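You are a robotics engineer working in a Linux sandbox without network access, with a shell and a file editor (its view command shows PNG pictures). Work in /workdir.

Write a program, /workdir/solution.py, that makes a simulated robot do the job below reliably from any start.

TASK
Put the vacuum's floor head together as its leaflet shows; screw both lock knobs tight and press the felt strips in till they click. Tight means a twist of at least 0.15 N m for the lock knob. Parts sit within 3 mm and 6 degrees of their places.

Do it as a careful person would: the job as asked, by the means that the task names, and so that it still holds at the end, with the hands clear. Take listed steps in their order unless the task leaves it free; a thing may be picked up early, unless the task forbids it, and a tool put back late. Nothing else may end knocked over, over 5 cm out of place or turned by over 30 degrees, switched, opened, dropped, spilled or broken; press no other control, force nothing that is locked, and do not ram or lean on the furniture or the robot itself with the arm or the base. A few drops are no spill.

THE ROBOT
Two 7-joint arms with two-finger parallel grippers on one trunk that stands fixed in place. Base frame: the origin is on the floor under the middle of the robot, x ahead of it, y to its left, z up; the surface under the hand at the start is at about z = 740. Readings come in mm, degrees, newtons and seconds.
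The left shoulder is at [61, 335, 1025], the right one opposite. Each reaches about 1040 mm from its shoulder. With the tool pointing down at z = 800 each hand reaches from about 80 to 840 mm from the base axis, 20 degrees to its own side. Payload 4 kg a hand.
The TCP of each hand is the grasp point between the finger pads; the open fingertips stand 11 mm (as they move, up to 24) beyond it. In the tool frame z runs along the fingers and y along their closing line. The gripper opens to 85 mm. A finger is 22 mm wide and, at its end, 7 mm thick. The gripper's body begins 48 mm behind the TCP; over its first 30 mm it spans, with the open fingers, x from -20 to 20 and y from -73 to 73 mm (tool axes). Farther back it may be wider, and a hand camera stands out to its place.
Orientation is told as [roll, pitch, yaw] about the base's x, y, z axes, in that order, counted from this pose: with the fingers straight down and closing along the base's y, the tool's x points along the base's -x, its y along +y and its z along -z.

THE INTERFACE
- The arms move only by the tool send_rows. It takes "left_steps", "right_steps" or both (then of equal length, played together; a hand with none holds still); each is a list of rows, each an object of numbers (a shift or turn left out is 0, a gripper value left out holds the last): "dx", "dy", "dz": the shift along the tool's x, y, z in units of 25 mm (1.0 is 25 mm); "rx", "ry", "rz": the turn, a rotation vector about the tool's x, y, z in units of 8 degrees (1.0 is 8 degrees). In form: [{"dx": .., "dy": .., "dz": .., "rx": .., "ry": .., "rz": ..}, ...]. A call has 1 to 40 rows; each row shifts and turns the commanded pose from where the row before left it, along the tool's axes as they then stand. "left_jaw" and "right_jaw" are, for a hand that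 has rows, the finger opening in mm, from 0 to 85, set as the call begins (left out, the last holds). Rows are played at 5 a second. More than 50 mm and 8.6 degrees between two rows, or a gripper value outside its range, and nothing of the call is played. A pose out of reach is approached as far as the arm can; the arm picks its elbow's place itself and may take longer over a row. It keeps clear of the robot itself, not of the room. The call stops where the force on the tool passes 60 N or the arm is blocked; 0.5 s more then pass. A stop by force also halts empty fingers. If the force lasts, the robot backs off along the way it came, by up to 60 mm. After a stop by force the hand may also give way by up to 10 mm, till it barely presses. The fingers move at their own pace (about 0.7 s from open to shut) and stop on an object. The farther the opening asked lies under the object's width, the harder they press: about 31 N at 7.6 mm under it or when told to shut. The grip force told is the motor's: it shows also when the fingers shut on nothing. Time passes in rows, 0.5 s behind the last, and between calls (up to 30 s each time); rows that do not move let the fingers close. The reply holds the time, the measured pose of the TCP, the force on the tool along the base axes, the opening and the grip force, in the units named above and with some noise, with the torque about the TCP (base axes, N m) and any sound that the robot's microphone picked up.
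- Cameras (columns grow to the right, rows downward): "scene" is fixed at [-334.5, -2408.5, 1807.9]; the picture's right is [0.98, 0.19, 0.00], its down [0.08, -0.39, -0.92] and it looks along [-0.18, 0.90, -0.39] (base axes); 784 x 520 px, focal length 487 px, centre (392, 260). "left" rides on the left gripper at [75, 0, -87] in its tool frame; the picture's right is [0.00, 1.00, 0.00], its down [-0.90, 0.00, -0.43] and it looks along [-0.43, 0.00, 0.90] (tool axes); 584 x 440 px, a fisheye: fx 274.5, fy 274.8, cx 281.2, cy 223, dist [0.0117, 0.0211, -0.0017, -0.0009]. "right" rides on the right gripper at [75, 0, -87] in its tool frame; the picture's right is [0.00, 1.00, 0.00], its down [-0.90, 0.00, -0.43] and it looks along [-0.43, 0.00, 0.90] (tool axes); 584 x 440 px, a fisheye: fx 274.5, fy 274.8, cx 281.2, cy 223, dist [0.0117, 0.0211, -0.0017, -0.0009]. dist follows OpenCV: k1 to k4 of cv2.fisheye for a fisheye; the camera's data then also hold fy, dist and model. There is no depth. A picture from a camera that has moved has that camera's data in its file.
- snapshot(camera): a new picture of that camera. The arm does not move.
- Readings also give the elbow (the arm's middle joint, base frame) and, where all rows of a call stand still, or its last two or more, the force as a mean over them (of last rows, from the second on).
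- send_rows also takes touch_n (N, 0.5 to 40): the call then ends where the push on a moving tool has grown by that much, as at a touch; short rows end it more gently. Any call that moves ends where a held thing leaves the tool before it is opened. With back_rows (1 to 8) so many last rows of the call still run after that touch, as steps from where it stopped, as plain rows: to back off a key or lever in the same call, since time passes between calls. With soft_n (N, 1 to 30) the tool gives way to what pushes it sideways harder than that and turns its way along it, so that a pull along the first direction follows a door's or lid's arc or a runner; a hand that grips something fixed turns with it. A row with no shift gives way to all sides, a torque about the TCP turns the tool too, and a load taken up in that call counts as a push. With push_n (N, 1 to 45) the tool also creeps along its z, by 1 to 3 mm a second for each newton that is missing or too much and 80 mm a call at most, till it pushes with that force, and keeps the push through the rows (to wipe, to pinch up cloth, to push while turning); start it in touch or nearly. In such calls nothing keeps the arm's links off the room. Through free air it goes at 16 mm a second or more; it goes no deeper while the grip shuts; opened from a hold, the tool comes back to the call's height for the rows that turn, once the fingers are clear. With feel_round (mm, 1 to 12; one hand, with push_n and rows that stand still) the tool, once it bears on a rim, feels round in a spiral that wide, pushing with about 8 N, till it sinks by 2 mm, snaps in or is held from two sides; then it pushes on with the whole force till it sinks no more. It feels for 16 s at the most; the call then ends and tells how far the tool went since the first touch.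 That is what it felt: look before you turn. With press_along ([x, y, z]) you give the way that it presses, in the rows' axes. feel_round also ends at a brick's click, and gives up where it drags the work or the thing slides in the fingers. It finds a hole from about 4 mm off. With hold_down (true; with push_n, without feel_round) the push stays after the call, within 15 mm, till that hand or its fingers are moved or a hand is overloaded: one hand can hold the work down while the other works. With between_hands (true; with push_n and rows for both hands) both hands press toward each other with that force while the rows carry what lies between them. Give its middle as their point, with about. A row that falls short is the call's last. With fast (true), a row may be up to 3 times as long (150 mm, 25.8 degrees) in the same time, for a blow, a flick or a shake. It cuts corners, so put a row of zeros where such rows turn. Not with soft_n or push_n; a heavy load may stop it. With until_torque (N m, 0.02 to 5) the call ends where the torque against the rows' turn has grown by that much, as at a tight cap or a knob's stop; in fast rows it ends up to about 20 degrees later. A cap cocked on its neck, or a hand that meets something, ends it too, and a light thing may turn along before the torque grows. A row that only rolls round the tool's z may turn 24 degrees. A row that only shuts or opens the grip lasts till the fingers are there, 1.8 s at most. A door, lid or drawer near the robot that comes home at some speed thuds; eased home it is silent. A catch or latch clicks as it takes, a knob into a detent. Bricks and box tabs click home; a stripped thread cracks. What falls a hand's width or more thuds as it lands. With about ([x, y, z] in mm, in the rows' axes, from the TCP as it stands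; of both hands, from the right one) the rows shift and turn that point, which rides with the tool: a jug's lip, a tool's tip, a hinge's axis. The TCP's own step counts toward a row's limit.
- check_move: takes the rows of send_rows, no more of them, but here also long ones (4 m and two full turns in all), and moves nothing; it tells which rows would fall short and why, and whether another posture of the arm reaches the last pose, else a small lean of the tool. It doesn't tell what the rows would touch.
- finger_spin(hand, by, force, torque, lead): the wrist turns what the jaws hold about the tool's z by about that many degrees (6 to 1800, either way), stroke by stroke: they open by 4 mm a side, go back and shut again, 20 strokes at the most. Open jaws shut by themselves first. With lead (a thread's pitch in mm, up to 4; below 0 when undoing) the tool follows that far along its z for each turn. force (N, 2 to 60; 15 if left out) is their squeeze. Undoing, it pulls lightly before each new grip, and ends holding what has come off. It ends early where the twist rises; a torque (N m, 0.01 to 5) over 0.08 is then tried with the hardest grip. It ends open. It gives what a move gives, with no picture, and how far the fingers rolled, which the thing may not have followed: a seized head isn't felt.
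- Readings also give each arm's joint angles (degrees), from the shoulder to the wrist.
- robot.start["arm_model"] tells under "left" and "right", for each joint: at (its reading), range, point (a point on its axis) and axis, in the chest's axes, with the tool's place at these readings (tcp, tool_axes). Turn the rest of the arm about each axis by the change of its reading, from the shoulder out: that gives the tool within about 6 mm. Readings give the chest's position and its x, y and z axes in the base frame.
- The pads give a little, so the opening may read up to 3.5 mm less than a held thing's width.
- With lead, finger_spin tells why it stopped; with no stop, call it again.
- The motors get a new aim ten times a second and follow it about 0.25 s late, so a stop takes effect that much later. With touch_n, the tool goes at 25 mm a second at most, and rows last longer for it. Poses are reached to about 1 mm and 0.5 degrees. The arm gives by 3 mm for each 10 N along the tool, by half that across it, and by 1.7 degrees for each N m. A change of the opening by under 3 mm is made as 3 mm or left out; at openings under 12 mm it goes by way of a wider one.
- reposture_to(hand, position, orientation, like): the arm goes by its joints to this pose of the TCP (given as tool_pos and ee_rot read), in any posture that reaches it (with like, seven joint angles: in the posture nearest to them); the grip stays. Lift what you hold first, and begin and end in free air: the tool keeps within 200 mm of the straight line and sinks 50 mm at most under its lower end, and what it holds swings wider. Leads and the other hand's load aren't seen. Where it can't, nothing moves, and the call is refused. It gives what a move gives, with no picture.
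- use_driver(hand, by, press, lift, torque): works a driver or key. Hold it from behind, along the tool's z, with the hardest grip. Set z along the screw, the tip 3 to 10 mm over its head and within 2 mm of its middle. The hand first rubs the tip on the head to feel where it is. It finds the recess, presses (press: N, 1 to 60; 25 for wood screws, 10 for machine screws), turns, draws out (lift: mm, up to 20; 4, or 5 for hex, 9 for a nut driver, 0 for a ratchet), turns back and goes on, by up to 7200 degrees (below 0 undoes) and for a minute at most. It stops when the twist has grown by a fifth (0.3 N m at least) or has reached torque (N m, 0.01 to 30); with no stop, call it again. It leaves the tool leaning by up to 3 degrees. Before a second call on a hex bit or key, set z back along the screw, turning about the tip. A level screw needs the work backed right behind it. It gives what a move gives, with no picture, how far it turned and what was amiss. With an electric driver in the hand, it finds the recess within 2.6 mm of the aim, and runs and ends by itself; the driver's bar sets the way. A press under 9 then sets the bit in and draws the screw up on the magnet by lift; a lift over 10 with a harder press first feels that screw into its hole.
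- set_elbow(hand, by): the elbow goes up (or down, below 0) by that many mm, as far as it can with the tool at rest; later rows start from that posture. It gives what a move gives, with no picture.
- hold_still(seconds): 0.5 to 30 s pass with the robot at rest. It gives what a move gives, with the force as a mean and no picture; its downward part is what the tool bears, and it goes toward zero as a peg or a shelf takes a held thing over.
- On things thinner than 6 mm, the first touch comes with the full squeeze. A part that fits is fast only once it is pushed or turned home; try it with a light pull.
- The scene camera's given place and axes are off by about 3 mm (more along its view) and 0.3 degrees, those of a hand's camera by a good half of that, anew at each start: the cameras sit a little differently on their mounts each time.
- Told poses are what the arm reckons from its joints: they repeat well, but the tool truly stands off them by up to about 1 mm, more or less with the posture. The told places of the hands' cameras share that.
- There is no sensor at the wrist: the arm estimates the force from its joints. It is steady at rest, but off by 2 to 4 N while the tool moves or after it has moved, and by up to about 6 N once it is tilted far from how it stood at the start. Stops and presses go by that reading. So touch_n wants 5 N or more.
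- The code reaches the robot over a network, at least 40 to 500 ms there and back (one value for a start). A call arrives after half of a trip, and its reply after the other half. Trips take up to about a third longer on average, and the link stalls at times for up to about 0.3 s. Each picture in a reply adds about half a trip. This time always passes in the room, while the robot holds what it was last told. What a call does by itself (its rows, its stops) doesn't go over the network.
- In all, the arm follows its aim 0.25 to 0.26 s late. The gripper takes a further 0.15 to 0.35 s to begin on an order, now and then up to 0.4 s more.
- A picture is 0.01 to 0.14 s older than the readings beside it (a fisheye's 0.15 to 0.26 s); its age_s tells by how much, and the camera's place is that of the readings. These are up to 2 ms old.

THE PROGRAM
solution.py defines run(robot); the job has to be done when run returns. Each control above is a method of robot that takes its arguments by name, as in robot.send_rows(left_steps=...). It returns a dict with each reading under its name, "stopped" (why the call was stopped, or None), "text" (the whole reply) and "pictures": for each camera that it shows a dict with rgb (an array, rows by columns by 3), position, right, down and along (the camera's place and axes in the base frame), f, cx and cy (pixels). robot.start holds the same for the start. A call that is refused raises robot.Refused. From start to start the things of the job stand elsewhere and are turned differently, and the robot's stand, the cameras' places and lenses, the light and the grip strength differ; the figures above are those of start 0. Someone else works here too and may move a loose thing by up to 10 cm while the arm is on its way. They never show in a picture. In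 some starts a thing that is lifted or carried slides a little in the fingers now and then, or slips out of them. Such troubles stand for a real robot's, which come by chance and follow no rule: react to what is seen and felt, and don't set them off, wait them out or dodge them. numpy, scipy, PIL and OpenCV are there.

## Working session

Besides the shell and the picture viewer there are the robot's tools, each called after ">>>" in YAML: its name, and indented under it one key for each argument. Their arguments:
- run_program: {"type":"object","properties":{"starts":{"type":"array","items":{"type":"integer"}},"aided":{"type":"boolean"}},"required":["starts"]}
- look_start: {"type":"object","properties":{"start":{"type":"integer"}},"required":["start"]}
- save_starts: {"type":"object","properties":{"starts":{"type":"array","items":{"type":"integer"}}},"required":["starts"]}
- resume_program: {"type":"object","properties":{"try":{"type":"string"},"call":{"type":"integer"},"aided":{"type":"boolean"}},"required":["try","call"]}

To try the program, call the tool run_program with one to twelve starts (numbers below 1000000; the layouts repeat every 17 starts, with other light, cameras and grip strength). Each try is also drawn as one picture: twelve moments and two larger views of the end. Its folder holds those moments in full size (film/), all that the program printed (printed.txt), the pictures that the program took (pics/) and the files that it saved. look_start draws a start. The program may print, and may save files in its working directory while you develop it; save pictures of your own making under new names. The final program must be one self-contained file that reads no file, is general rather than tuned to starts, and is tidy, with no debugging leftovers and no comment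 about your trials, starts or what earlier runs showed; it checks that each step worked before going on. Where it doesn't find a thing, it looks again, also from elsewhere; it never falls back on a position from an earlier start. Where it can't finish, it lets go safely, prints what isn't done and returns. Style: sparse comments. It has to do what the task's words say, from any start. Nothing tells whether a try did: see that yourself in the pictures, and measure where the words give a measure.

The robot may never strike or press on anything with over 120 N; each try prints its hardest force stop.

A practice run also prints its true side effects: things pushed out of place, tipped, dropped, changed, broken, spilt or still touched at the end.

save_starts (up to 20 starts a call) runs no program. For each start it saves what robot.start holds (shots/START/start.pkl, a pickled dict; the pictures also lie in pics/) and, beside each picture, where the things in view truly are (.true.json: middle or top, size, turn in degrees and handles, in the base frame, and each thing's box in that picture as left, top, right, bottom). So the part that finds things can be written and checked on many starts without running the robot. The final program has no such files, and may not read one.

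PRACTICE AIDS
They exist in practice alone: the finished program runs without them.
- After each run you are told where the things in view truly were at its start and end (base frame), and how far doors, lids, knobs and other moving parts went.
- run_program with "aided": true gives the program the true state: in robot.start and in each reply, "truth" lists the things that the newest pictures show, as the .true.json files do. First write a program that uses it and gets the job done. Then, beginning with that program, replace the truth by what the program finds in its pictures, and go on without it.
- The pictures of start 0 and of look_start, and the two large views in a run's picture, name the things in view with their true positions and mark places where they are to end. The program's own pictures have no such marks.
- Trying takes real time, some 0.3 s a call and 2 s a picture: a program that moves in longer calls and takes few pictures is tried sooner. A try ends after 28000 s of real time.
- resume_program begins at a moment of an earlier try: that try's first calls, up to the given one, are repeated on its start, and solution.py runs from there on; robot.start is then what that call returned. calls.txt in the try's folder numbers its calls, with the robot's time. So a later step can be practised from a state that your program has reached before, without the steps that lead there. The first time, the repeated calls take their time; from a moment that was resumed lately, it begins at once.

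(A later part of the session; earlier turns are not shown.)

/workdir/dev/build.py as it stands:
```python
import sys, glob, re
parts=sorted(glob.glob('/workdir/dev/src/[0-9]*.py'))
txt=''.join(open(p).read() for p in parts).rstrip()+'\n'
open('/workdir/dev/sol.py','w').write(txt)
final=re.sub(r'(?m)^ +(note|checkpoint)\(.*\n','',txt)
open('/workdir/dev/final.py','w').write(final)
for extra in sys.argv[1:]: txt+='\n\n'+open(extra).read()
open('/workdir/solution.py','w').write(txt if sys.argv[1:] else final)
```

```bash
cd /workdir/dev; python3 build.py; python3 lint.py; wc final.py; cmp final.py ../solution.py && echo same
```

```text
unused def run
2140 lines
  2139  13441 107266 final.py
same
```

```bash
cd /workdir/dev; sed -n 1,620p final.py
```

```text
"""Puts the vacuum's floor head together in the order of its leaflet.

The hand cameras are calibrated on the shell. Each part is then found by its colours and edges, gripped,
measured in the hand together with its seat, let down by touch and checked. Units: mm, degrees, N.
"""
import itertools
import re
from collections import namedtuple
from contextlib import suppress
from functools import cached_property, lru_cache

import cv2
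import numpy as np
from scipy.spatial import cKDTree
from scipy.spatial.transform import Rotation

X, Y, Z = np.eye(3)
norm = np.linalg.norm


class Trouble(Exception):
    """A step did not work out."""


class OutOfReach(Trouble):
    """An arm cannot take up a pose."""


class Failure(Exception):
    """The job cannot go on."""


# Poses, as 4 x 4 matrices

def frame(axes=np.eye(3), origin=(0, 0, 0)):
    pose = np.eye(4)
    pose[:3, :3], pose[:3, 3] = axes, origin
    return pose


def shift(x=0, y=0, z=0):
    return frame(origin=(x, y, z))


def twist(v):
    return frame(Rotation.from_rotvec(v[3:], degrees=True).as_matrix(), v[:3])


def untwist(pose):
    return np.r_[pose[:3, 3], Rotation.from_matrix(pose[:3, :3]).as_rotvec(degrees=True)]


def turn(axis, degrees):
    return twist(np.r_[0, 0, 0, np.asarray(axis) * degrees])


def inv(pose):
    return frame(pose[:3, :3].T, -pose[:3, :3].T @ pose[:3, 3])


def apply(pose, points):
    origin = pose[:3, 3] if pose.ndim == 2 else pose[:, None, :3, 3]
    return np.asarray(points) @ pose[..., :3, :3].swapaxes(-1, -2) + origin


def turned(pose, rotation):
    """The pose turned about its own origin by a rotation given in base axes."""
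    return frame(rotation[:3, :3] @ pose[:3, :3], pose[:3, 3])


def unit(v):
    return v / (norm(v, axis=-1, keepdims=True) + 1e-12)


def angle(a, b):
    return np.degrees(np.arccos(np.clip(unit(a) @ unit(b), -1, 1)))


def swing(a, b):
    """The shortest turn from direction a to direction b."""
    return turn(unit(np.cross(a, b)), angle(a, b))


def wrap(degrees):
    return (degrees + 180) % 360 - 180


def heading(v):
    return np.degrees(np.arctan2(v[1], v[0]))


def yaw_of(pose):
    return heading(pose[:3, 0])


def level(pose):
    return frame(turn(Z, yaw_of(pose))[:3, :3], pose[:3, 3])


def in_chunks(function, items, size):
    return np.concatenate([function(items[k:k + size]) for k in range(0, len(items), size)], axis=-1)


DOWN = turn(Y, 180)


def tool_pose(position, yaw, lean=(0, 0, 0)):
    return twist(np.r_[position, lean]) @ turn(Z, yaw) @ DOWN


def yaw_and_lean(tool):
    lean = swing(-Z, tool[:3, 2])
    return yaw_of(inv(lean) @ tool @ DOWN), untwist(lean)[3:]


# Shapes, made of boxes and rods

def spread_directions(n):
    z, t = 1 - (2 * np.arange(n) + 1) / n, np.arange(n) * np.pi * (3 - 5 ** 0.5)
    return np.c_[np.sqrt(1 - z * z) * np.cos(t), np.sqrt(1 - z * z) * np.sin(t), z]


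DIRECTIONS = spread_directions(120)
Solid = namedtuple('Solid', 'lo hi axis colour sharp')


def box(xs, ys, zs, colour=None, sharp=True):
    ends = np.sort(np.array([xs, ys, zs], float))
    return Solid(ends[:, 0], ends[:, 1], -1, colour, sharp)


def rod(axis, middle, radius, ends, colour=None, sharp=True):
    spans = [(c - radius, c + radius) for c in middle]
    spans.insert(axis, ends)
    return box(*spans, colour, sharp)._replace(axis=axis)


def span(middle, half):
    return middle - half, middle + half


def fence(x, y, a, b, wall, zs, colour, sharp=True):
    return [solid for s in (-1, 1) for solid in (
        box(span(x, a + wall), (y + s * b, y + s * (b + wall)), zs, colour, sharp),
        box((x + s * a, x + s * (a + wall)), span(y, b), zs, colour, sharp))]


def forks(x, y, apart, size, slot, zs, colour):
    """Two slotted posts that carry an axle; zs are their foot, the slot's floor and their top."""
    solids = []
    for ys in (span(y - apart, size[1]), span(y + apart, size[1])):
        solids.append(box(span(x, size[0]), ys, zs[:2], colour))
        solids += [box((x + s * slot, x + s * size[0]), ys, zs[1:], colour) for s in (-1, 1)]
    return solids


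class Shape:
    def __init__(self, solids, step=2.0):
        self.solids, self.step = solids, step
        lo, hi = np.array([s.lo for s in solids]), np.array([s.hi for s in solids])
        self.middles, self.halves = (lo + hi) / 2, (hi - lo) / 2
        axes = np.array([s.axis for s in solids])
        self.rods = axes >= 0
        self.across = (np.arange(3) != axes[:, None]) & self.rods[:, None]
        self.lo, self.hi = lo.min(0), hi.max(0)
        self.middle, self.radius = (self.lo + self.hi) / 2, norm(self.hi - self.lo) / 2
        self.large = self.radius > 100
        signs = list(itertools.product((-1, 1), repeat=3))
        self.corners = (self.middles[:, None] + self.halves[:, None] * signs).reshape(-1, 3)
        self.edge_points, self.edge_ways = self._creases()
        self.skin, self.normals, self.areas, self.colours = self._skin()
        self.surface = np.vstack([self.skin, self.edge_points])

    def distance(self, points):
        if len(points) > 1000:
            return in_chunks(self.distance, points, 1000)
        offset = np.abs(points[:, None] - self.middles)
        q = offset - self.halves
        if self.rods.any():
            radial = norm(offset * self.across, axis=2) - (self.halves * self.across).max(1)
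            q = np.where(self.across, radial[..., None], q)
        outer = np.maximum(q, 0) ** 2 * np.where(self.across, 0.5, 1)
        return (np.sqrt(outer.sum(2)) + np.minimum(q.max(2), 0)).min(1)

    def hides(self, eye, points):
        """Which of the points lie behind the shape, seen from the eye."""
        return self.entries(eye, points).min(0) < 0.999

    def entries(self, eye, points):
        """Per solid and point: at what share of the way from the eye the line of sight enters the solid."""
        if len(points) > 1000:
            return in_chunks(lambda some: self.entries(eye, some), points, 1000)
        halves = np.maximum(self.halves - 0.05, 0.01)
        o = (eye - self.middles) / halves
        d = (points - eye)[:, None] / halves
        d = np.where(np.abs(d) < 1e-9, 1e-9, d)
        near, far = ((-np.sign(d) - o) / d).max(2), ((np.sign(d) - o) / d).min(2)
        r = self.rods
        if r.any():
            dr, origin = d[:, r] * self.across[r], o[r] * self.across[r]
            a, b = (dr * dr).sum(2), (dr * origin).sum(2)
            square = b * b - a * ((origin * origin).sum(1) - 1)
            root = np.sqrt(np.maximum(square, 0))
            near[:, r] = np.maximum(near[:, r], (-b - root) / a)
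            far[:, r] = np.where(square > 0, np.minimum(far[:, r], (root - b) / a), -1)
        return np.where((near < far) & (far > 0), near, np.inf).T

    def edges(self, eye):
        """Points and directions of the creases and outlines that the eye sees."""
        points, ways = [self.edge_points], [self.edge_ways]
        for solid, middle, half in zip(self.solids, self.middles, self.halves):
            if solid.axis < 0 or not solid.sharp:
                continue
            along, radius = np.eye(3)[solid.axis], half[solid.axis - 1]
            sight = (eye - middle) * (1 - along)
            cos = radius / max(norm(sight), 1e-6)
            if cos < 0.9:
                line = middle + self._ticks(half[solid.axis])[:, None] * along
                for s in (-1, 1):
                    out = cos * unit(sight) + s * np.sqrt(1 - cos * cos) * np.cross(along, unit(sight))
                    points.append(line + radius * out)
                    ways.append(np.tile(along, (len(line), 1)))
        points, ways = np.vstack(points), np.vstack(ways)
        seen = ~self.hides(eye, points)
        return points[seen], ways[seen]

    def _pick(self, total):
        return np.random.default_rng(0).permutation(total)[:900 if self.large else 260]

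    def _seen(self, points):
        return np.array([~self.hides(self.middle + 2000 * way, points) for way in DIRECTIONS])

    @cached_property
    def skin_sample(self):
        """Some skin points with normal, area and colour, and from which of the DIRECTIONS each one is seen."""
        pick = self._pick(len(self.skin))
        points, normals = self.skin[pick], self.normals[pick]
        seen = self._seen(points + 0.5 * normals) | (DIRECTIONS @ normals.T < 0.15)
        return points, normals, self.areas[pick] * len(self.skin) / len(pick), self.colours[pick], seen

    @cached_property
    def edge_sample(self):
        pick = self._pick(len(self.edge_points))
        length = self.step * len(self.edge_points) / len(pick)
        return self.edge_points[pick], self.edge_ways[pick], length * self._seen(self.edge_points[pick])

    def _ticks(self, half, step=None):
        n = max(1, round(2 * half / (step or self.step)))
        return ((np.arange(n) + 0.5) / n * 2 - 1) * half

    @staticmethod
    def _ring(axis, radius, step):
        t = np.linspace(0, 2 * np.pi, max(8, int(2 * np.pi * radius / step)), endpoint=False)[:, None]
        return np.cos(t) * np.eye(3)[axis - 2] + np.sin(t) * np.eye(3)[axis - 1]

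    def _creases(self):
        points, ways, sides = [np.empty((0, 3))], [np.empty((0, 3))], [np.empty((0, 3))]
        for solid, middle, half in zip(self.solids, self.middles, self.halves):
            if solid.sharp and solid.axis < 0:
                for k, p, q in itertools.product(range(3), (-1, 1), (-1, 1)):
                    a, b, c = np.eye(3)[[k, k - 2, k - 1]]
                    points.append(middle + (p * b + q * c) * half + self._ticks(half[k])[:, None] * a)
                    ways.append(np.tile(a, (len(points[-1]), 1)))
                    sides.append(np.tile(b, (len(points[-1]), 1)))
            elif solid.sharp:
                a, radius = np.eye(3)[solid.axis], half[solid.axis - 1]
                ring = self._ring(solid.axis, radius, self.step)
                for end in (-1, 1):
                    points.append(middle + end * a * half + radius * ring)
                    ways.append(np.cross(a, ring))
                    sides.append(ring)
        points, ways, sides = np.vstack(points), np.vstack(ways), np.vstack(sides)
        filled = sum(self.distance(points + 0.15 * (p * sides + q * np.cross(ways, sides))) < 0
                     for p in (-1, 1) for q in (-1, 1))
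        return points[filled % 2 == 1], ways[filled % 2 == 1]

    def _skin(self):
        step = 1.5 * self.step
        points, normals, areas, colours = [], [], [], []

        def add(p, n, area, colour):
            points.append(p)
            normals.append(np.broadcast_to(n, p.shape))
            areas.extend([area] * len(p))
            colours.extend([colour or ''] * len(p))

        for solid, middle, half in zip(self.solids, self.middles, self.halves):
            for k in range(3) if solid.axis < 0 else [solid.axis]:
                a, b, c = np.eye(3)[[k, k - 2, k - 1]]
                u, v = np.meshgrid(self._ticks(half[k - 2], step), self._ticks(half[k - 1], step))
                face = u.reshape(-1, 1) * b + v.reshape(-1, 1) * c
                area = 4 * half[k - 2] * half[k - 1] / len(face)
                if solid.axis >= 0:
                    radius = half[k - 1]
                    face = face[norm(face, axis=1) < radius]
                    ring, ticks = self._ring(k, radius, step), self._ticks(half[k], step)
                    for t in ticks:
                        add(middle + t * a + radius * ring, ring,
                            4 * np.pi * radius * half[k] / len(ring) / len(ticks), solid.colour)
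                for end in (-1, 1):
                    add(middle + end * a * half + face, end * a, area, solid.colour)
        points, normals = np.vstack(points), np.vstack(normals)
        outer = self.distance(points + 0.2 * normals) > 0
        return points[outer], normals[outer], np.array(areas)[outer], np.array(colours)[outer]


Body = namedtuple('Body', 'shape pose')


def tip_depth(gap):
    """How far the fingertips stand beyond the TCP; they swing forward as they shut."""
    return np.sqrt(57.15 ** 2 - (min(gap, 85) / 2 - 5.35) ** 2) - 32.4


@lru_cache(maxsize=None)
def gripper(gap):
    h, tip = gap / 2, tip_depth(gap)
    solids = [box((-20, 20), (-40, 40), (-78, -50)), box((-40, 40), (-45, 45), (-200, -78)),
              box((40, 100), (-25, 25), (-135, -85))]
    for s in (-1, 1):
        solids += [box((-11, 11), (s * h, s * (h + 7.2)), (tip - 38, tip)),
                   box((-7.5, 7.5), (s * (h + 7.2), s * (h + 12.8)), (tip - 38, tip - 5.5)),
                   box((-16, 16), (s * (h + 1), s * (h + 20)), (tip - 44, tip - 38)),
                   box((-18, 18), (s * h, s * (h + 32)), (tip - 56, tip - 44)),
                   box((-19.5, 19.5), (s * min(h, 20), s * max(h + 32, h / 2 + 50)), (tip - 75, tip - 56)),
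                   box((-19.5, 19.5), (s * 10, s * 73), (-95, tip - 75))]
    return Shape([solid._replace(sharp=False) for solid in solids], step=12)


def shell_shape():
    """Origin under the middle of the box, x toward the neck, z up."""
    c = 'purple'
    solids = fence(0, 0, 61.1, 122.2, 2.85, (0.8, 39.7), c) + [box((-61.1, 61.1), (-122.2, 122.2), (0.8, 4), c)]
    solids += fence(33, 0, 24.5, 19.5, 3, (4, 9), c, False) + fence(25, -62, 13.4, 20.4, 2.5, (4, 21.5), c, False)
    solids += [box((11.6, 38.4), (-82.4, -41.6), (4, 16.5), c, False),
               box((63.95, 117.5), (-21.8, 21.8), (0.8, 39.2), c), box((63.95, 117.5), (-51.8, 51.8), (0.8, 4), c),
               rod(0, (0, 21), 16, (117.5, 146), 'grey', False)]
    solids += forks(6.6, -94, 5.24, (5.85, 1.8), 2.9, (4, 24.3, 29.7), c)
    for s in (-1, 1):
        solids += fence(-18, s * 110, 11.45, 6.45, 2.3, (4, 15.6), c)
        solids += forks(-50, s * 70, 12.6, (5.8, 2.05), 2.65, (4, 34.6, 39.6), c)
        solids += forks(90, s * 38, 9.85, (6.7, 2.15), 3.5, (4, 31.7, 35.4), c)
        solids += [rod(2, (48, s * 100), 7.1, (4, 40), c), rod(2, (48, s * 100), 3.05, (40, 52.8), 'grey')]
    return Shape(solids, step=4)


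def plate_shape():
    c, zs = 'grey', (0, 3)
    solids = [box(xs, ys, zs, c) for xs, ys in (
        ((-1.1, 64), (-125.2, 125.2)), ((-39.25, -35), (-125.2, 125.2)), ((-64, -61.1), (-125.2, 125.2)),
        ((-61.1, -39.25), (-58.65, 58.65)), ((64, 118), (-29.75, 29.75)))]
    solids.append(box((13.2, 20.6), (-13.7, 13.7), (3, 12), c))
    for s in (-1, 1):
        solids += [box(xs, (s * ys[0], s * ys[1]), zs, c) for xs, ys in (
            ((-35, -1.1), (86.7, 125.2)), ((-61.1, -39.25), (81.5, 125.2)), ((64, 118), (46.5, 52.1)),
            ((114.9, 118), (29.75, 46.5)), ((64, 65.3), (29.75, 46.5)))]
        solids += fence(17, s * 58, 6.3, 30.3, 2, (3, 5), c, False) + [rod(2, (48, s * 100), 3, (3, 3.2), 'black')]
    return Shape(solids, step=4)


SHELL, PLATE = shell_shape(), plate_shape()
CLOSED_SHELL = Shape(SHELL.solids + [s._replace(lo=s.lo + 40 * Z, hi=s.hi + 40 * Z) for s in PLATE.solids], step=4)
THROAT = Shape([box((-23.9, 23.9), (s * 16.2, s * 18.9), (0, 34.8), 'teal') for s in (-1, 1)] + [
    box((-23.9, 23.9), (-16.2, 16.2), (0, 3), 'teal'), box((0, 23.9), (-16.2, 16.2), (32.3, 34.8), 'teal'),
    box((21, 22), (-16.2, 16.2), (3, 32.3), 'teal', False)])
MOTOR = Shape([box((-12.4, 12.4), (-19.6, 16.7), (0.7, 19.3), 'steel'),
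               box((-12.6, 12.6), (16.7, 19.6), (0.4, 19.6), 'black'),
               rod(1, (0, 10), 1.2, (-29.2, -19.6), 'steel', False), rod(1, (0, 10), 5.2, (-35.2, -29.2), 'brass')])
BLOCK = Shape([box((-11, 11), (-6, 6), (0, 19.6), 'white')] + [
    box((s * 3.5, s * 11), (-6, 6), (19.6, 34.9), 'white') for s in (-1, 1)], step=1.5)
IDLER = Shape([rod(1, (0, 0), 11.4, (-2.85, 2.85), 'orange'), rod(1, (0, 0), 2, (-7.3, 7.3), 'steel', False)], step=1.2)
ROLLER = Shape([rod(1, (0, 0), 9.7, (-9.85, 9.85), 'yellow'), rod(1, (0, 0), 2, (-14.8, 14.8), 'steel', False)],
               step=1.5)
WHEEL = Shape([rod(1, (0, 0), 23.7, (-6.6, 6.6), 'rubber'), rod(1, (0, 0), 15.2, (-6.85, 6.85), 'grey'),
               rod(1, (0, 0), 2.9, (-12.2, 12.2), 'steel', False)])
BRUSH = Shape([rod(1, (0, 0), 13.7, (-70, 82), 'brush', False), rod(1, (0, 0), 13.7, (-84.3, -70), 'brush'),
               rod(1, (0, 0), 13.7, (82, 96.3), 'brush'), rod(1, (0, 0), 2.9, (-117, 117), 'steel'),
               rod(1, (0, 0), 11, (-97.3, -91), 'white'), rod(1, (0, 0), 5.75, (-91, 103.3), 'white')], step=2.5)
BRISTLES = Shape([rod(1, (0, 0), 17.5, (-84.3, 96.3), 'brush')] + BRUSH.solids[3:], step=2.5)
KNOB = Shape([rod(2, (0, 0), 12.55, (2.6, 11.6), 'blue'), rod(2, (0, 0), 8, (0.1, 2.6), 'brass'),
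              rod(2, (0, 0), 3, (-0.1, 11.8), 'black')], step=1.5)
FELT = Shape([box((-5.75, 5.75), (-29.7, 29.7), (6.3, 9.3), 'red'), box((-5.8, 5.8), (-29.8, 29.8), (0, 6.3), 'dark')])


def board_shape():
    """The board with its mat and cradles, in the frame of the shell as it first lies."""
    c = 'wood'
    solids = [box((-160, 175), (-410, 410), (-11, -2), c), box((-71, 126), (-131, 131), (-2, 0), 'mat')]
    solids += forks(118, -278, 108, (8, 4), 3.5, (-2, 19, 25), c) + forks(-117, -330, 5.4, (6, 2), 2.6, (-2, 16, 21), c)
    solids += [box((-40, 90), span(y, 5), (-2, 12), c) for y in (173, 383)] + [box((121, 135), (260, 296), (-2, 12), c)]
    for y in (-195, -260):
        solids += forks(-117, y, 12.6, (6, 2), 2.6, (-2, 16, 21), c) + forks(-37, y, 10, (7, 2.2), 3.5, (-2, 22, 28), c)
    return Shape(solids, step=8)


BOARD = board_shape()
TABLE = Shape([box((-200, 500), (-600, 600), (-40, -11), 'green', False)], step=200)
LEAFLET = Shape([box((185 + 20 * k, 420), (-280, 280), (-11, 4 + 15 * k), sharp=False) for k in range(10)], step=100)


# Colours as Gaussian mixtures over tints less the board's tint: weight, mean and whitening matrix

COLOURS = {
    'wood': [(0.85, 0.00, -0.01, -0.06, 37.4, 11.8, 22.8, 0.6, -1.8, 3.4),
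             (0.12, 0.03, -0.07, -0.45, 30.1, 11.3, 10.4, 0.9, -2.3, 2.1),
             (0.028, 0.08, -0.07, -1.10, 20.8, 1.0, 12.4, -0.1, -0.5, 2.5)],
    'green': [(0.74, -0.42, 0.12, -0.36, 22.0, -4.0, 30.5, -1.1, -1.4, 4.0),
              (0.26, -0.47, 0.10, -0.70, 14.5, -9.4, 19.3, -1.0, -2.1, 2.4)],
    'mat': [(1, -0.20, 0.31, -1.05, 32.1, 4.0, 30.8, -0.6, 0.6, 3.1)],
    'grey': [(0.72, -0.16, 0.29, -0.32, 33.6, 12.6, 24.8, 0.5, -1.0, 3.0),
             (0.28, -0.03, 0.13, -0.71, 20.6, 6.9, 4.9, -0.4, -0.8, 2.7)],
    'purple': [(0.71, 0.28, 1.02, -0.60, 24.4, -13.9, 4.8, -0.4, 1.9, 2.3),
               (0.29, 0.32, 1.08, -1.17, 14.3, -5.7, 4.4, -1.3, 0.8, 2.0),
               (0.1, 0.05, 0.58, -2.55, 9.0, -3.0, 3.6, -0.8, -0.5, 2.8)],
    'teal': [(0.61, -1.01, 0.27, -0.84, 3.1, 1.0, 29.8, -0.7, -0.3, 1.5),
             (0.39, -0.79, 0.14, -0.89, 4.5, 15.5, 13.3, -1.1, -1.4, 2.8),
             (0.15, -1.05, 0.35, -1.70, 3.2, 0.0, 9.0, 0.0, 0.0, 1.9)],
    'steel': [(0.5, -0.15, 0.28, -0.11, 38.2, 13.2, 30.5, 0.2, -0.2, 2.5),
              (0.25, -0.18, 0.33, -0.42, 30.0, 11.5, 23.0, 0.0, -0.5, 3.5),
              (0.25, -0.01, 0.02, -0.60, 23.2, 8.0, 7.0, 0.4, -0.8, 3.1)],
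    'black': [(0.77, -0.06, 0.21, -1.60, 19.2, 10.7, 8.9, 0.2, -0.4, 2.1),
              (0.23, 0.18, 0.00, -1.42, 7.1, 0.5, 5.6, 0.3, 0.1, 1.7)],
    'rubber': [(0.5, -0.09, 0.27, -1.85, 24.3, 10.6, 16.8, 0.7, -1.4, 2.6),
               (0.3, -0.11, 0.28, -1.28, 30.0, 10.0, 25.0, -0.4, 0.6, 3.4),
               (0.3, -0.19, 0.37, -0.65, 25.0, 0.0, 20.0, 0.0, 0.0, 2.8),
               (0.3, 0.08, 0.05, -1.70, 8.5, 1.5, 5.8, 0.3, 0.5, 1.8)],
    'brass': [(0.9, 0.14, -0.92, -0.32, 15.2, 2.4, 2.1, 1.9, -0.7, 2.8),
              (0.1, 0.35, -0.70, -1.10, 6.0, 0.0, 2.9, 0.0, 0.0, 2.5)],
    'white': [(0.8, -0.14, 0.24, -0.01, 31.5, 16.0, 20.7, -0.2, -1.8, 2.4),
              (0.2, -0.04, 0.10, -0.65, 22.0, 9.0, 14.0, 0.0, -0.3, 2.3)],
    'orange': [(0.56, 0.47, -0.66, -0.13, 19.7, 5.1, 4.5, 2.5, -1.1, 3.2),
               (0.44, 0.26, -0.27, -0.58, 10.0, 7.9, 4.4, 0.2, -1.0, 2.8),
               (0.12, 0.72, -0.40, -1.05, 9.0, 0.0, 4.0, 0.0, 0.0, 2.2)],
    'yellow': [(0.74, 0.04, -1.09, 0.05, 31.6, 2.1, 3.6, 2.1, -1.3, 4.0),
               (0.26, 0.09, -0.55, -0.47, 22.2, 2.1, 2.2, 2.0, -0.5, 3.2),
               (0.15, 0.17, -1.10, -0.95, 14.0, 0.0, 3.0, 0.0, 0.0, 2.2)],
    'blue': [(0.83, -0.63, 0.80, -0.02, 11.3, 20.2, 11.0, 0.0, 1.4, 3.9),
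             (0.17, -0.27, 0.61, -0.89, 14.3, 10.0, 4.7, 1.3, 0.0, 2.4),
             (0.1, -0.65, 0.97, -0.90, 5.3, 0.0, 6.3, 0.0, 0.0, 2.2)],
    'red': [(0.88, 1.00, 0.23, -0.15, 4.7, 4.2, 21.8, 1.4, 0.1, 3.5),
            (0.12, 0.44, 0.17, -0.94, 4.3, 2.5, 8.2, 0.1, -0.7, 1.6)],
    'brush': [(0.62, -0.11, 0.27, -1.21, 26.9, 1.6, 27.7, 0.3, 0.6, 1.6),
              (0.22, 0.66, 0.23, -0.68, 3.9, 13.2, 21.8, -0.9, 1.0, 2.0),
              (0.16, -0.01, 0.20, -1.70, 9.6, 2.9, 11.1, -0.7, -0.6, 2.9)],
    'dark': [(0.4, -0.11, 0.27, -1.15, 22.0, 1.6, 20.0, 0.3, 0.6, 2.2),
             (0.3, -0.06, 0.21, -1.60, 19.2, 10.7, 8.9, 0.2, -0.4, 2.1),
             (0.3, -0.12, 0.27, -0.50, 22.0, 6.0, 18.0, 0.3, -0.6, 2.5)],
}
BLENDS = {'brush', 'dark', 'rubber'}
ALIKE = [('white', 'steel', 'grey', 'mat', 'dark', 'brush'), ('black', 'rubber', 'mat', 'dark', 'brush'),
         ('brush', 'red'), ('brass', 'yellow'), ('brass', 'orange')]


# Pictures

FAR = 1e4
SHADES = np.float32((np.arange(256) / 128 + 0.03) ** 0.65 * 160)


def tints(rgb):
    """Per pixel: red over green, blue over green and brightness, as logarithms."""
    v = np.log(cv2.GaussianBlur(rgb.astype(np.float32), (0, 0), 0.7) + 6)
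    return np.dstack([v[..., 0] - v[..., 1], v[..., 2] - v[..., 1], v.max(2)])


def wood_tint(rgb):
    """The board's tint in a picture: it tells the camera's colour cast and exposure."""
    v = tints(rgb)[::3, ::3].reshape(-1, 3)
    v = v[v[:, 2] > 4.3]
    tint = np.array([0.19, -0.33, 5.1])
    for reach in (0.14, 0.1, 0.07, 0.07):
        near = v[norm(v[:, :2] - tint[:2], axis=1) < reach]
        if len(near) > 100:
            tint = np.median(near, axis=0)
    return tint


def likelihood(v, mixture):
    total = np.float32(1e-5)
    for weight, *values in mixture:
        whiten = np.zeros((3, 3), np.float32)
        whiten[np.tril_indices(3)] = values[3:]
        w = cv2.transform(v, np.c_[whiten.T, -whiten.T @ values[:3]])
        total = total + weight * np.prod(np.diag(whiten)) * np.exp(cv2.transform(w * w, np.full((1, 3), -0.5)))
    return total


def lookup(image, uv):
    uv = uv.astype(np.float32)
    return cv2.remap(image, uv[..., 0], uv[..., 1], cv2.INTER_LINEAR, borderMode=cv2.BORDER_REPLICATE)


def camera_pose(picture):
    axes = np.stack([picture['right'], picture['down'], picture['along']], 1)
    return frame(Rotation.from_matrix(axes).as_matrix(), picture['position'])


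class View:
    """A hand camera's picture, with the poses of camera and tool."""

    def __init__(self, picture, told, tool, gap, mount, wood):
        self.rgb, self.told, self.tool, self.gap, self.wood = picture['rgb'], told, tool, gap, wood
        self.set_mount(mount)
        self.focal = np.float32([picture['f'], picture['fy']])
        self.centre = np.float32([picture['cx'], picture['cy']]) - 0.5
        self.dist = np.float32(picture['dist'])
        self.open = self._unobstructed()
        self._odds = {}

    @property
    def shades(self):
        return cv2.LUT(self.rgb, SHADES)

    def set_mount(self, mount):
        self.pose = self.told @ mount
        self.eye = self.pose[:3, 3]

    def _stretch(self, theta):
        t, k = theta * theta, self.dist
        return 1 + t * (k[0] + t * (k[1] + t * (k[2] + t * k[3])))

    def project(self, points):
        p = np.float32(np.asarray(points) - self.eye) @ np.float32(self.pose[:3, :3])
        r = np.hypot(p[..., 0], p[..., 1]) + 1e-9
        theta = np.minimum(np.arctan2(r, p[..., 2]), 1.5)
        return self.centre + self.focal * p[..., :2] * (theta * self._stretch(theta) / r)[..., None]

    def rays(self, uv):
        q = (np.asarray(uv) - self.centre) / self.focal
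        r = norm(q, axis=-1, keepdims=True) + 1e-9
        theta = r
        for _ in range(5):
            theta = r / self._stretch(theta)
        return np.concatenate([q / r * np.sin(theta), np.cos(theta)], -1) @ self.pose[:3, :3].T

    @cached_property
    def coarse_rays(self):
        """The rays of every second pixel, in the camera's axes."""
        uv = np.dstack(np.meshgrid(*(np.arange(0, n, 2) for n in self.open.shape[::-1])))
        return np.float32(self.rays(uv) @ self.pose[:3, :3])

    def at_height(self, uv, z):
        rays = self.rays(uv)
        return self.eye + rays * (z - self.eye[2]) / np.minimum(rays[..., 2:], -0.05)

    def over_table(self, uv, board):
        """Do the rays of these pixels meet the table, and not pass its front edge or its ends?"""
        x, y, _ = apply(inv(board), self.at_height(uv, board[2, 3] + TABLE.hi[2])).T
        return (x > TABLE.lo[0] + 6) & (abs(y) < TABLE.hi[1] - 6)

    def _unobstructed(self):
        mask = np.zeros(self.rgb.shape[:2], np.uint8)
        cv2.circle(mask, tuple(int(c) for c in self.centre), 288, 1, -1)
        mask[:4], mask[-4:], mask[:, :4], mask[:, -4:] = 0, 0, 0, 0
        hand = gripper(round(self.gap))
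        corners = np.array(list(itertools.product((-1, 0, 1), repeat=3)))
        for middle, half in zip(hand.middles[3:], hand.halves[3:]):
            uv = self.project(apply(self.tool, middle + corners * (half + 0.4)))
            cv2.fillConvexPoly(mask, cv2.convexHull(np.round(uv).astype(np.int32)), 0)
        mask[int(self.project(apply(self.tool, (0, 0, -42)))[1]):] = 0
        return mask

    def pixels(self, uv):
        height, width = self.open.shape
        return (np.clip(uv[..., 1] + 0.5, 0, height - 1).astype(int),
                np.clip(uv[..., 0] + 0.5, 0, width - 1).astype(int))

    def shows(self, points):
        return self.open[self.pixels(self.project(points))] > 0

    def cast(self, rays, bodies):
        """How far along each ray the first of the bodies lies, and its colour there."""
        depth, colours = np.full(rays.shape[:-1], FAR), np.full(rays.shape[:-1], None)
        for shape, pose in bodies:
            eye, local = apply(inv(pose), self.eye), rays @ pose[:3, :3]
            near = norm(np.cross(local, shape.middle - eye), axis=-1) < shape.radius
            if near.any():
                entries = shape.entries(eye, eye + local[near])
                near[near] = first = entries.min(0) < depth[near]
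                depth[near] = entries.min(0)[first]
                colours[near] = np.array([solid.colour for solid in shape.solids])[entries.argmin(0)[first]]
        return depth, colours

    def hidden(self, points, bodies):
        return self.cast(unit(points - self.eye), bodies)[0] < 0.999 * norm(points - self.eye, axis=1)

    def edges(self, body, others=()):
        """The body's visible edge points: place, pixel, normal in the picture and px per mm across the edge."""
        points, ways = body.shape.edges(apply(inv(body.pose), self.eye))
        points, ways = apply(body.pose, points), ways @ body.pose[:3, :3].T
        across = np.cross(unit(points - self.eye), ways)
        keep = (norm(across, axis=1) > 0.2) & self.shows(points) & ~self.hidden(points, others)
        points, ways, across = points[keep], ways[keep], across[keep]
        uv = self.project(points)
        normals = unit(self.project(points + 0.1 * ways) - uv)[:, ::-1] * (1, -1)
        gain = ((self.project(points + 0.1 * unit(across)) - uv) * normals).sum(1) * 10
        return points, uv, normals, unit(across) * gain[:, None], norm(across, axis=1)

    def edge_offsets(self, uv, normals, spread):
        """Distance to the likeliest edge in the picture along each normal, and how clear that edge is."""
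        reach = max(2.0, 2.5 * spread)
        steps = np.arange(-reach - 1, reach + 1.01, 0.5)
        line = uv[:, None] + steps[:, None] * normals[:, None]
        beside = normals[:, None, ::-1] * (1.5, -1.5)
        profile = sum(np.split(lookup(self.shades, np.vstack([line - beside, line, line + beside])), 3)) / 3
        slope = norm(profile[:, 2:] - profile[:, :-2], axis=2)
        inner, steps = slope[:, 1:-1], steps[2:-2]
        peaks = (inner >= slope[:, 2:]) & (inner > slope[:, :-2])
        merit = peaks * np.minimum(inner, 25) * np.exp(-0.5 * (steps / spread / 1.5) ** 2)
        rows, best = np.arange(len(uv)), merit.argmax(1)
        a, b, c = (slope[rows, best + k] for k in range(3))
        clear = (merit.max(1) > 0) * np.clip((b - 3) / 10, 0, 1)
        return np.where(clear > 0, steps[best] + 0.25 * (a - c) / np.minimum(a - 2 * b + c, -1e-6), 0), clear

    @cached_property
    def grain(self):
        """Per pixel, the edges nearby as a complex number: their clearness, at twice their angle."""
        smooth = cv2.GaussianBlur(self.shades, (0, 0), 0.8)
        way = cv2.Sobel(smooth, -1, 0, 1, scale=1 / 8) - 1j * cv2.Sobel(smooth, -1, 1, 0, scale=1 / 8)
        way = (way * way).sum(2).astype(np.complex64)
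```

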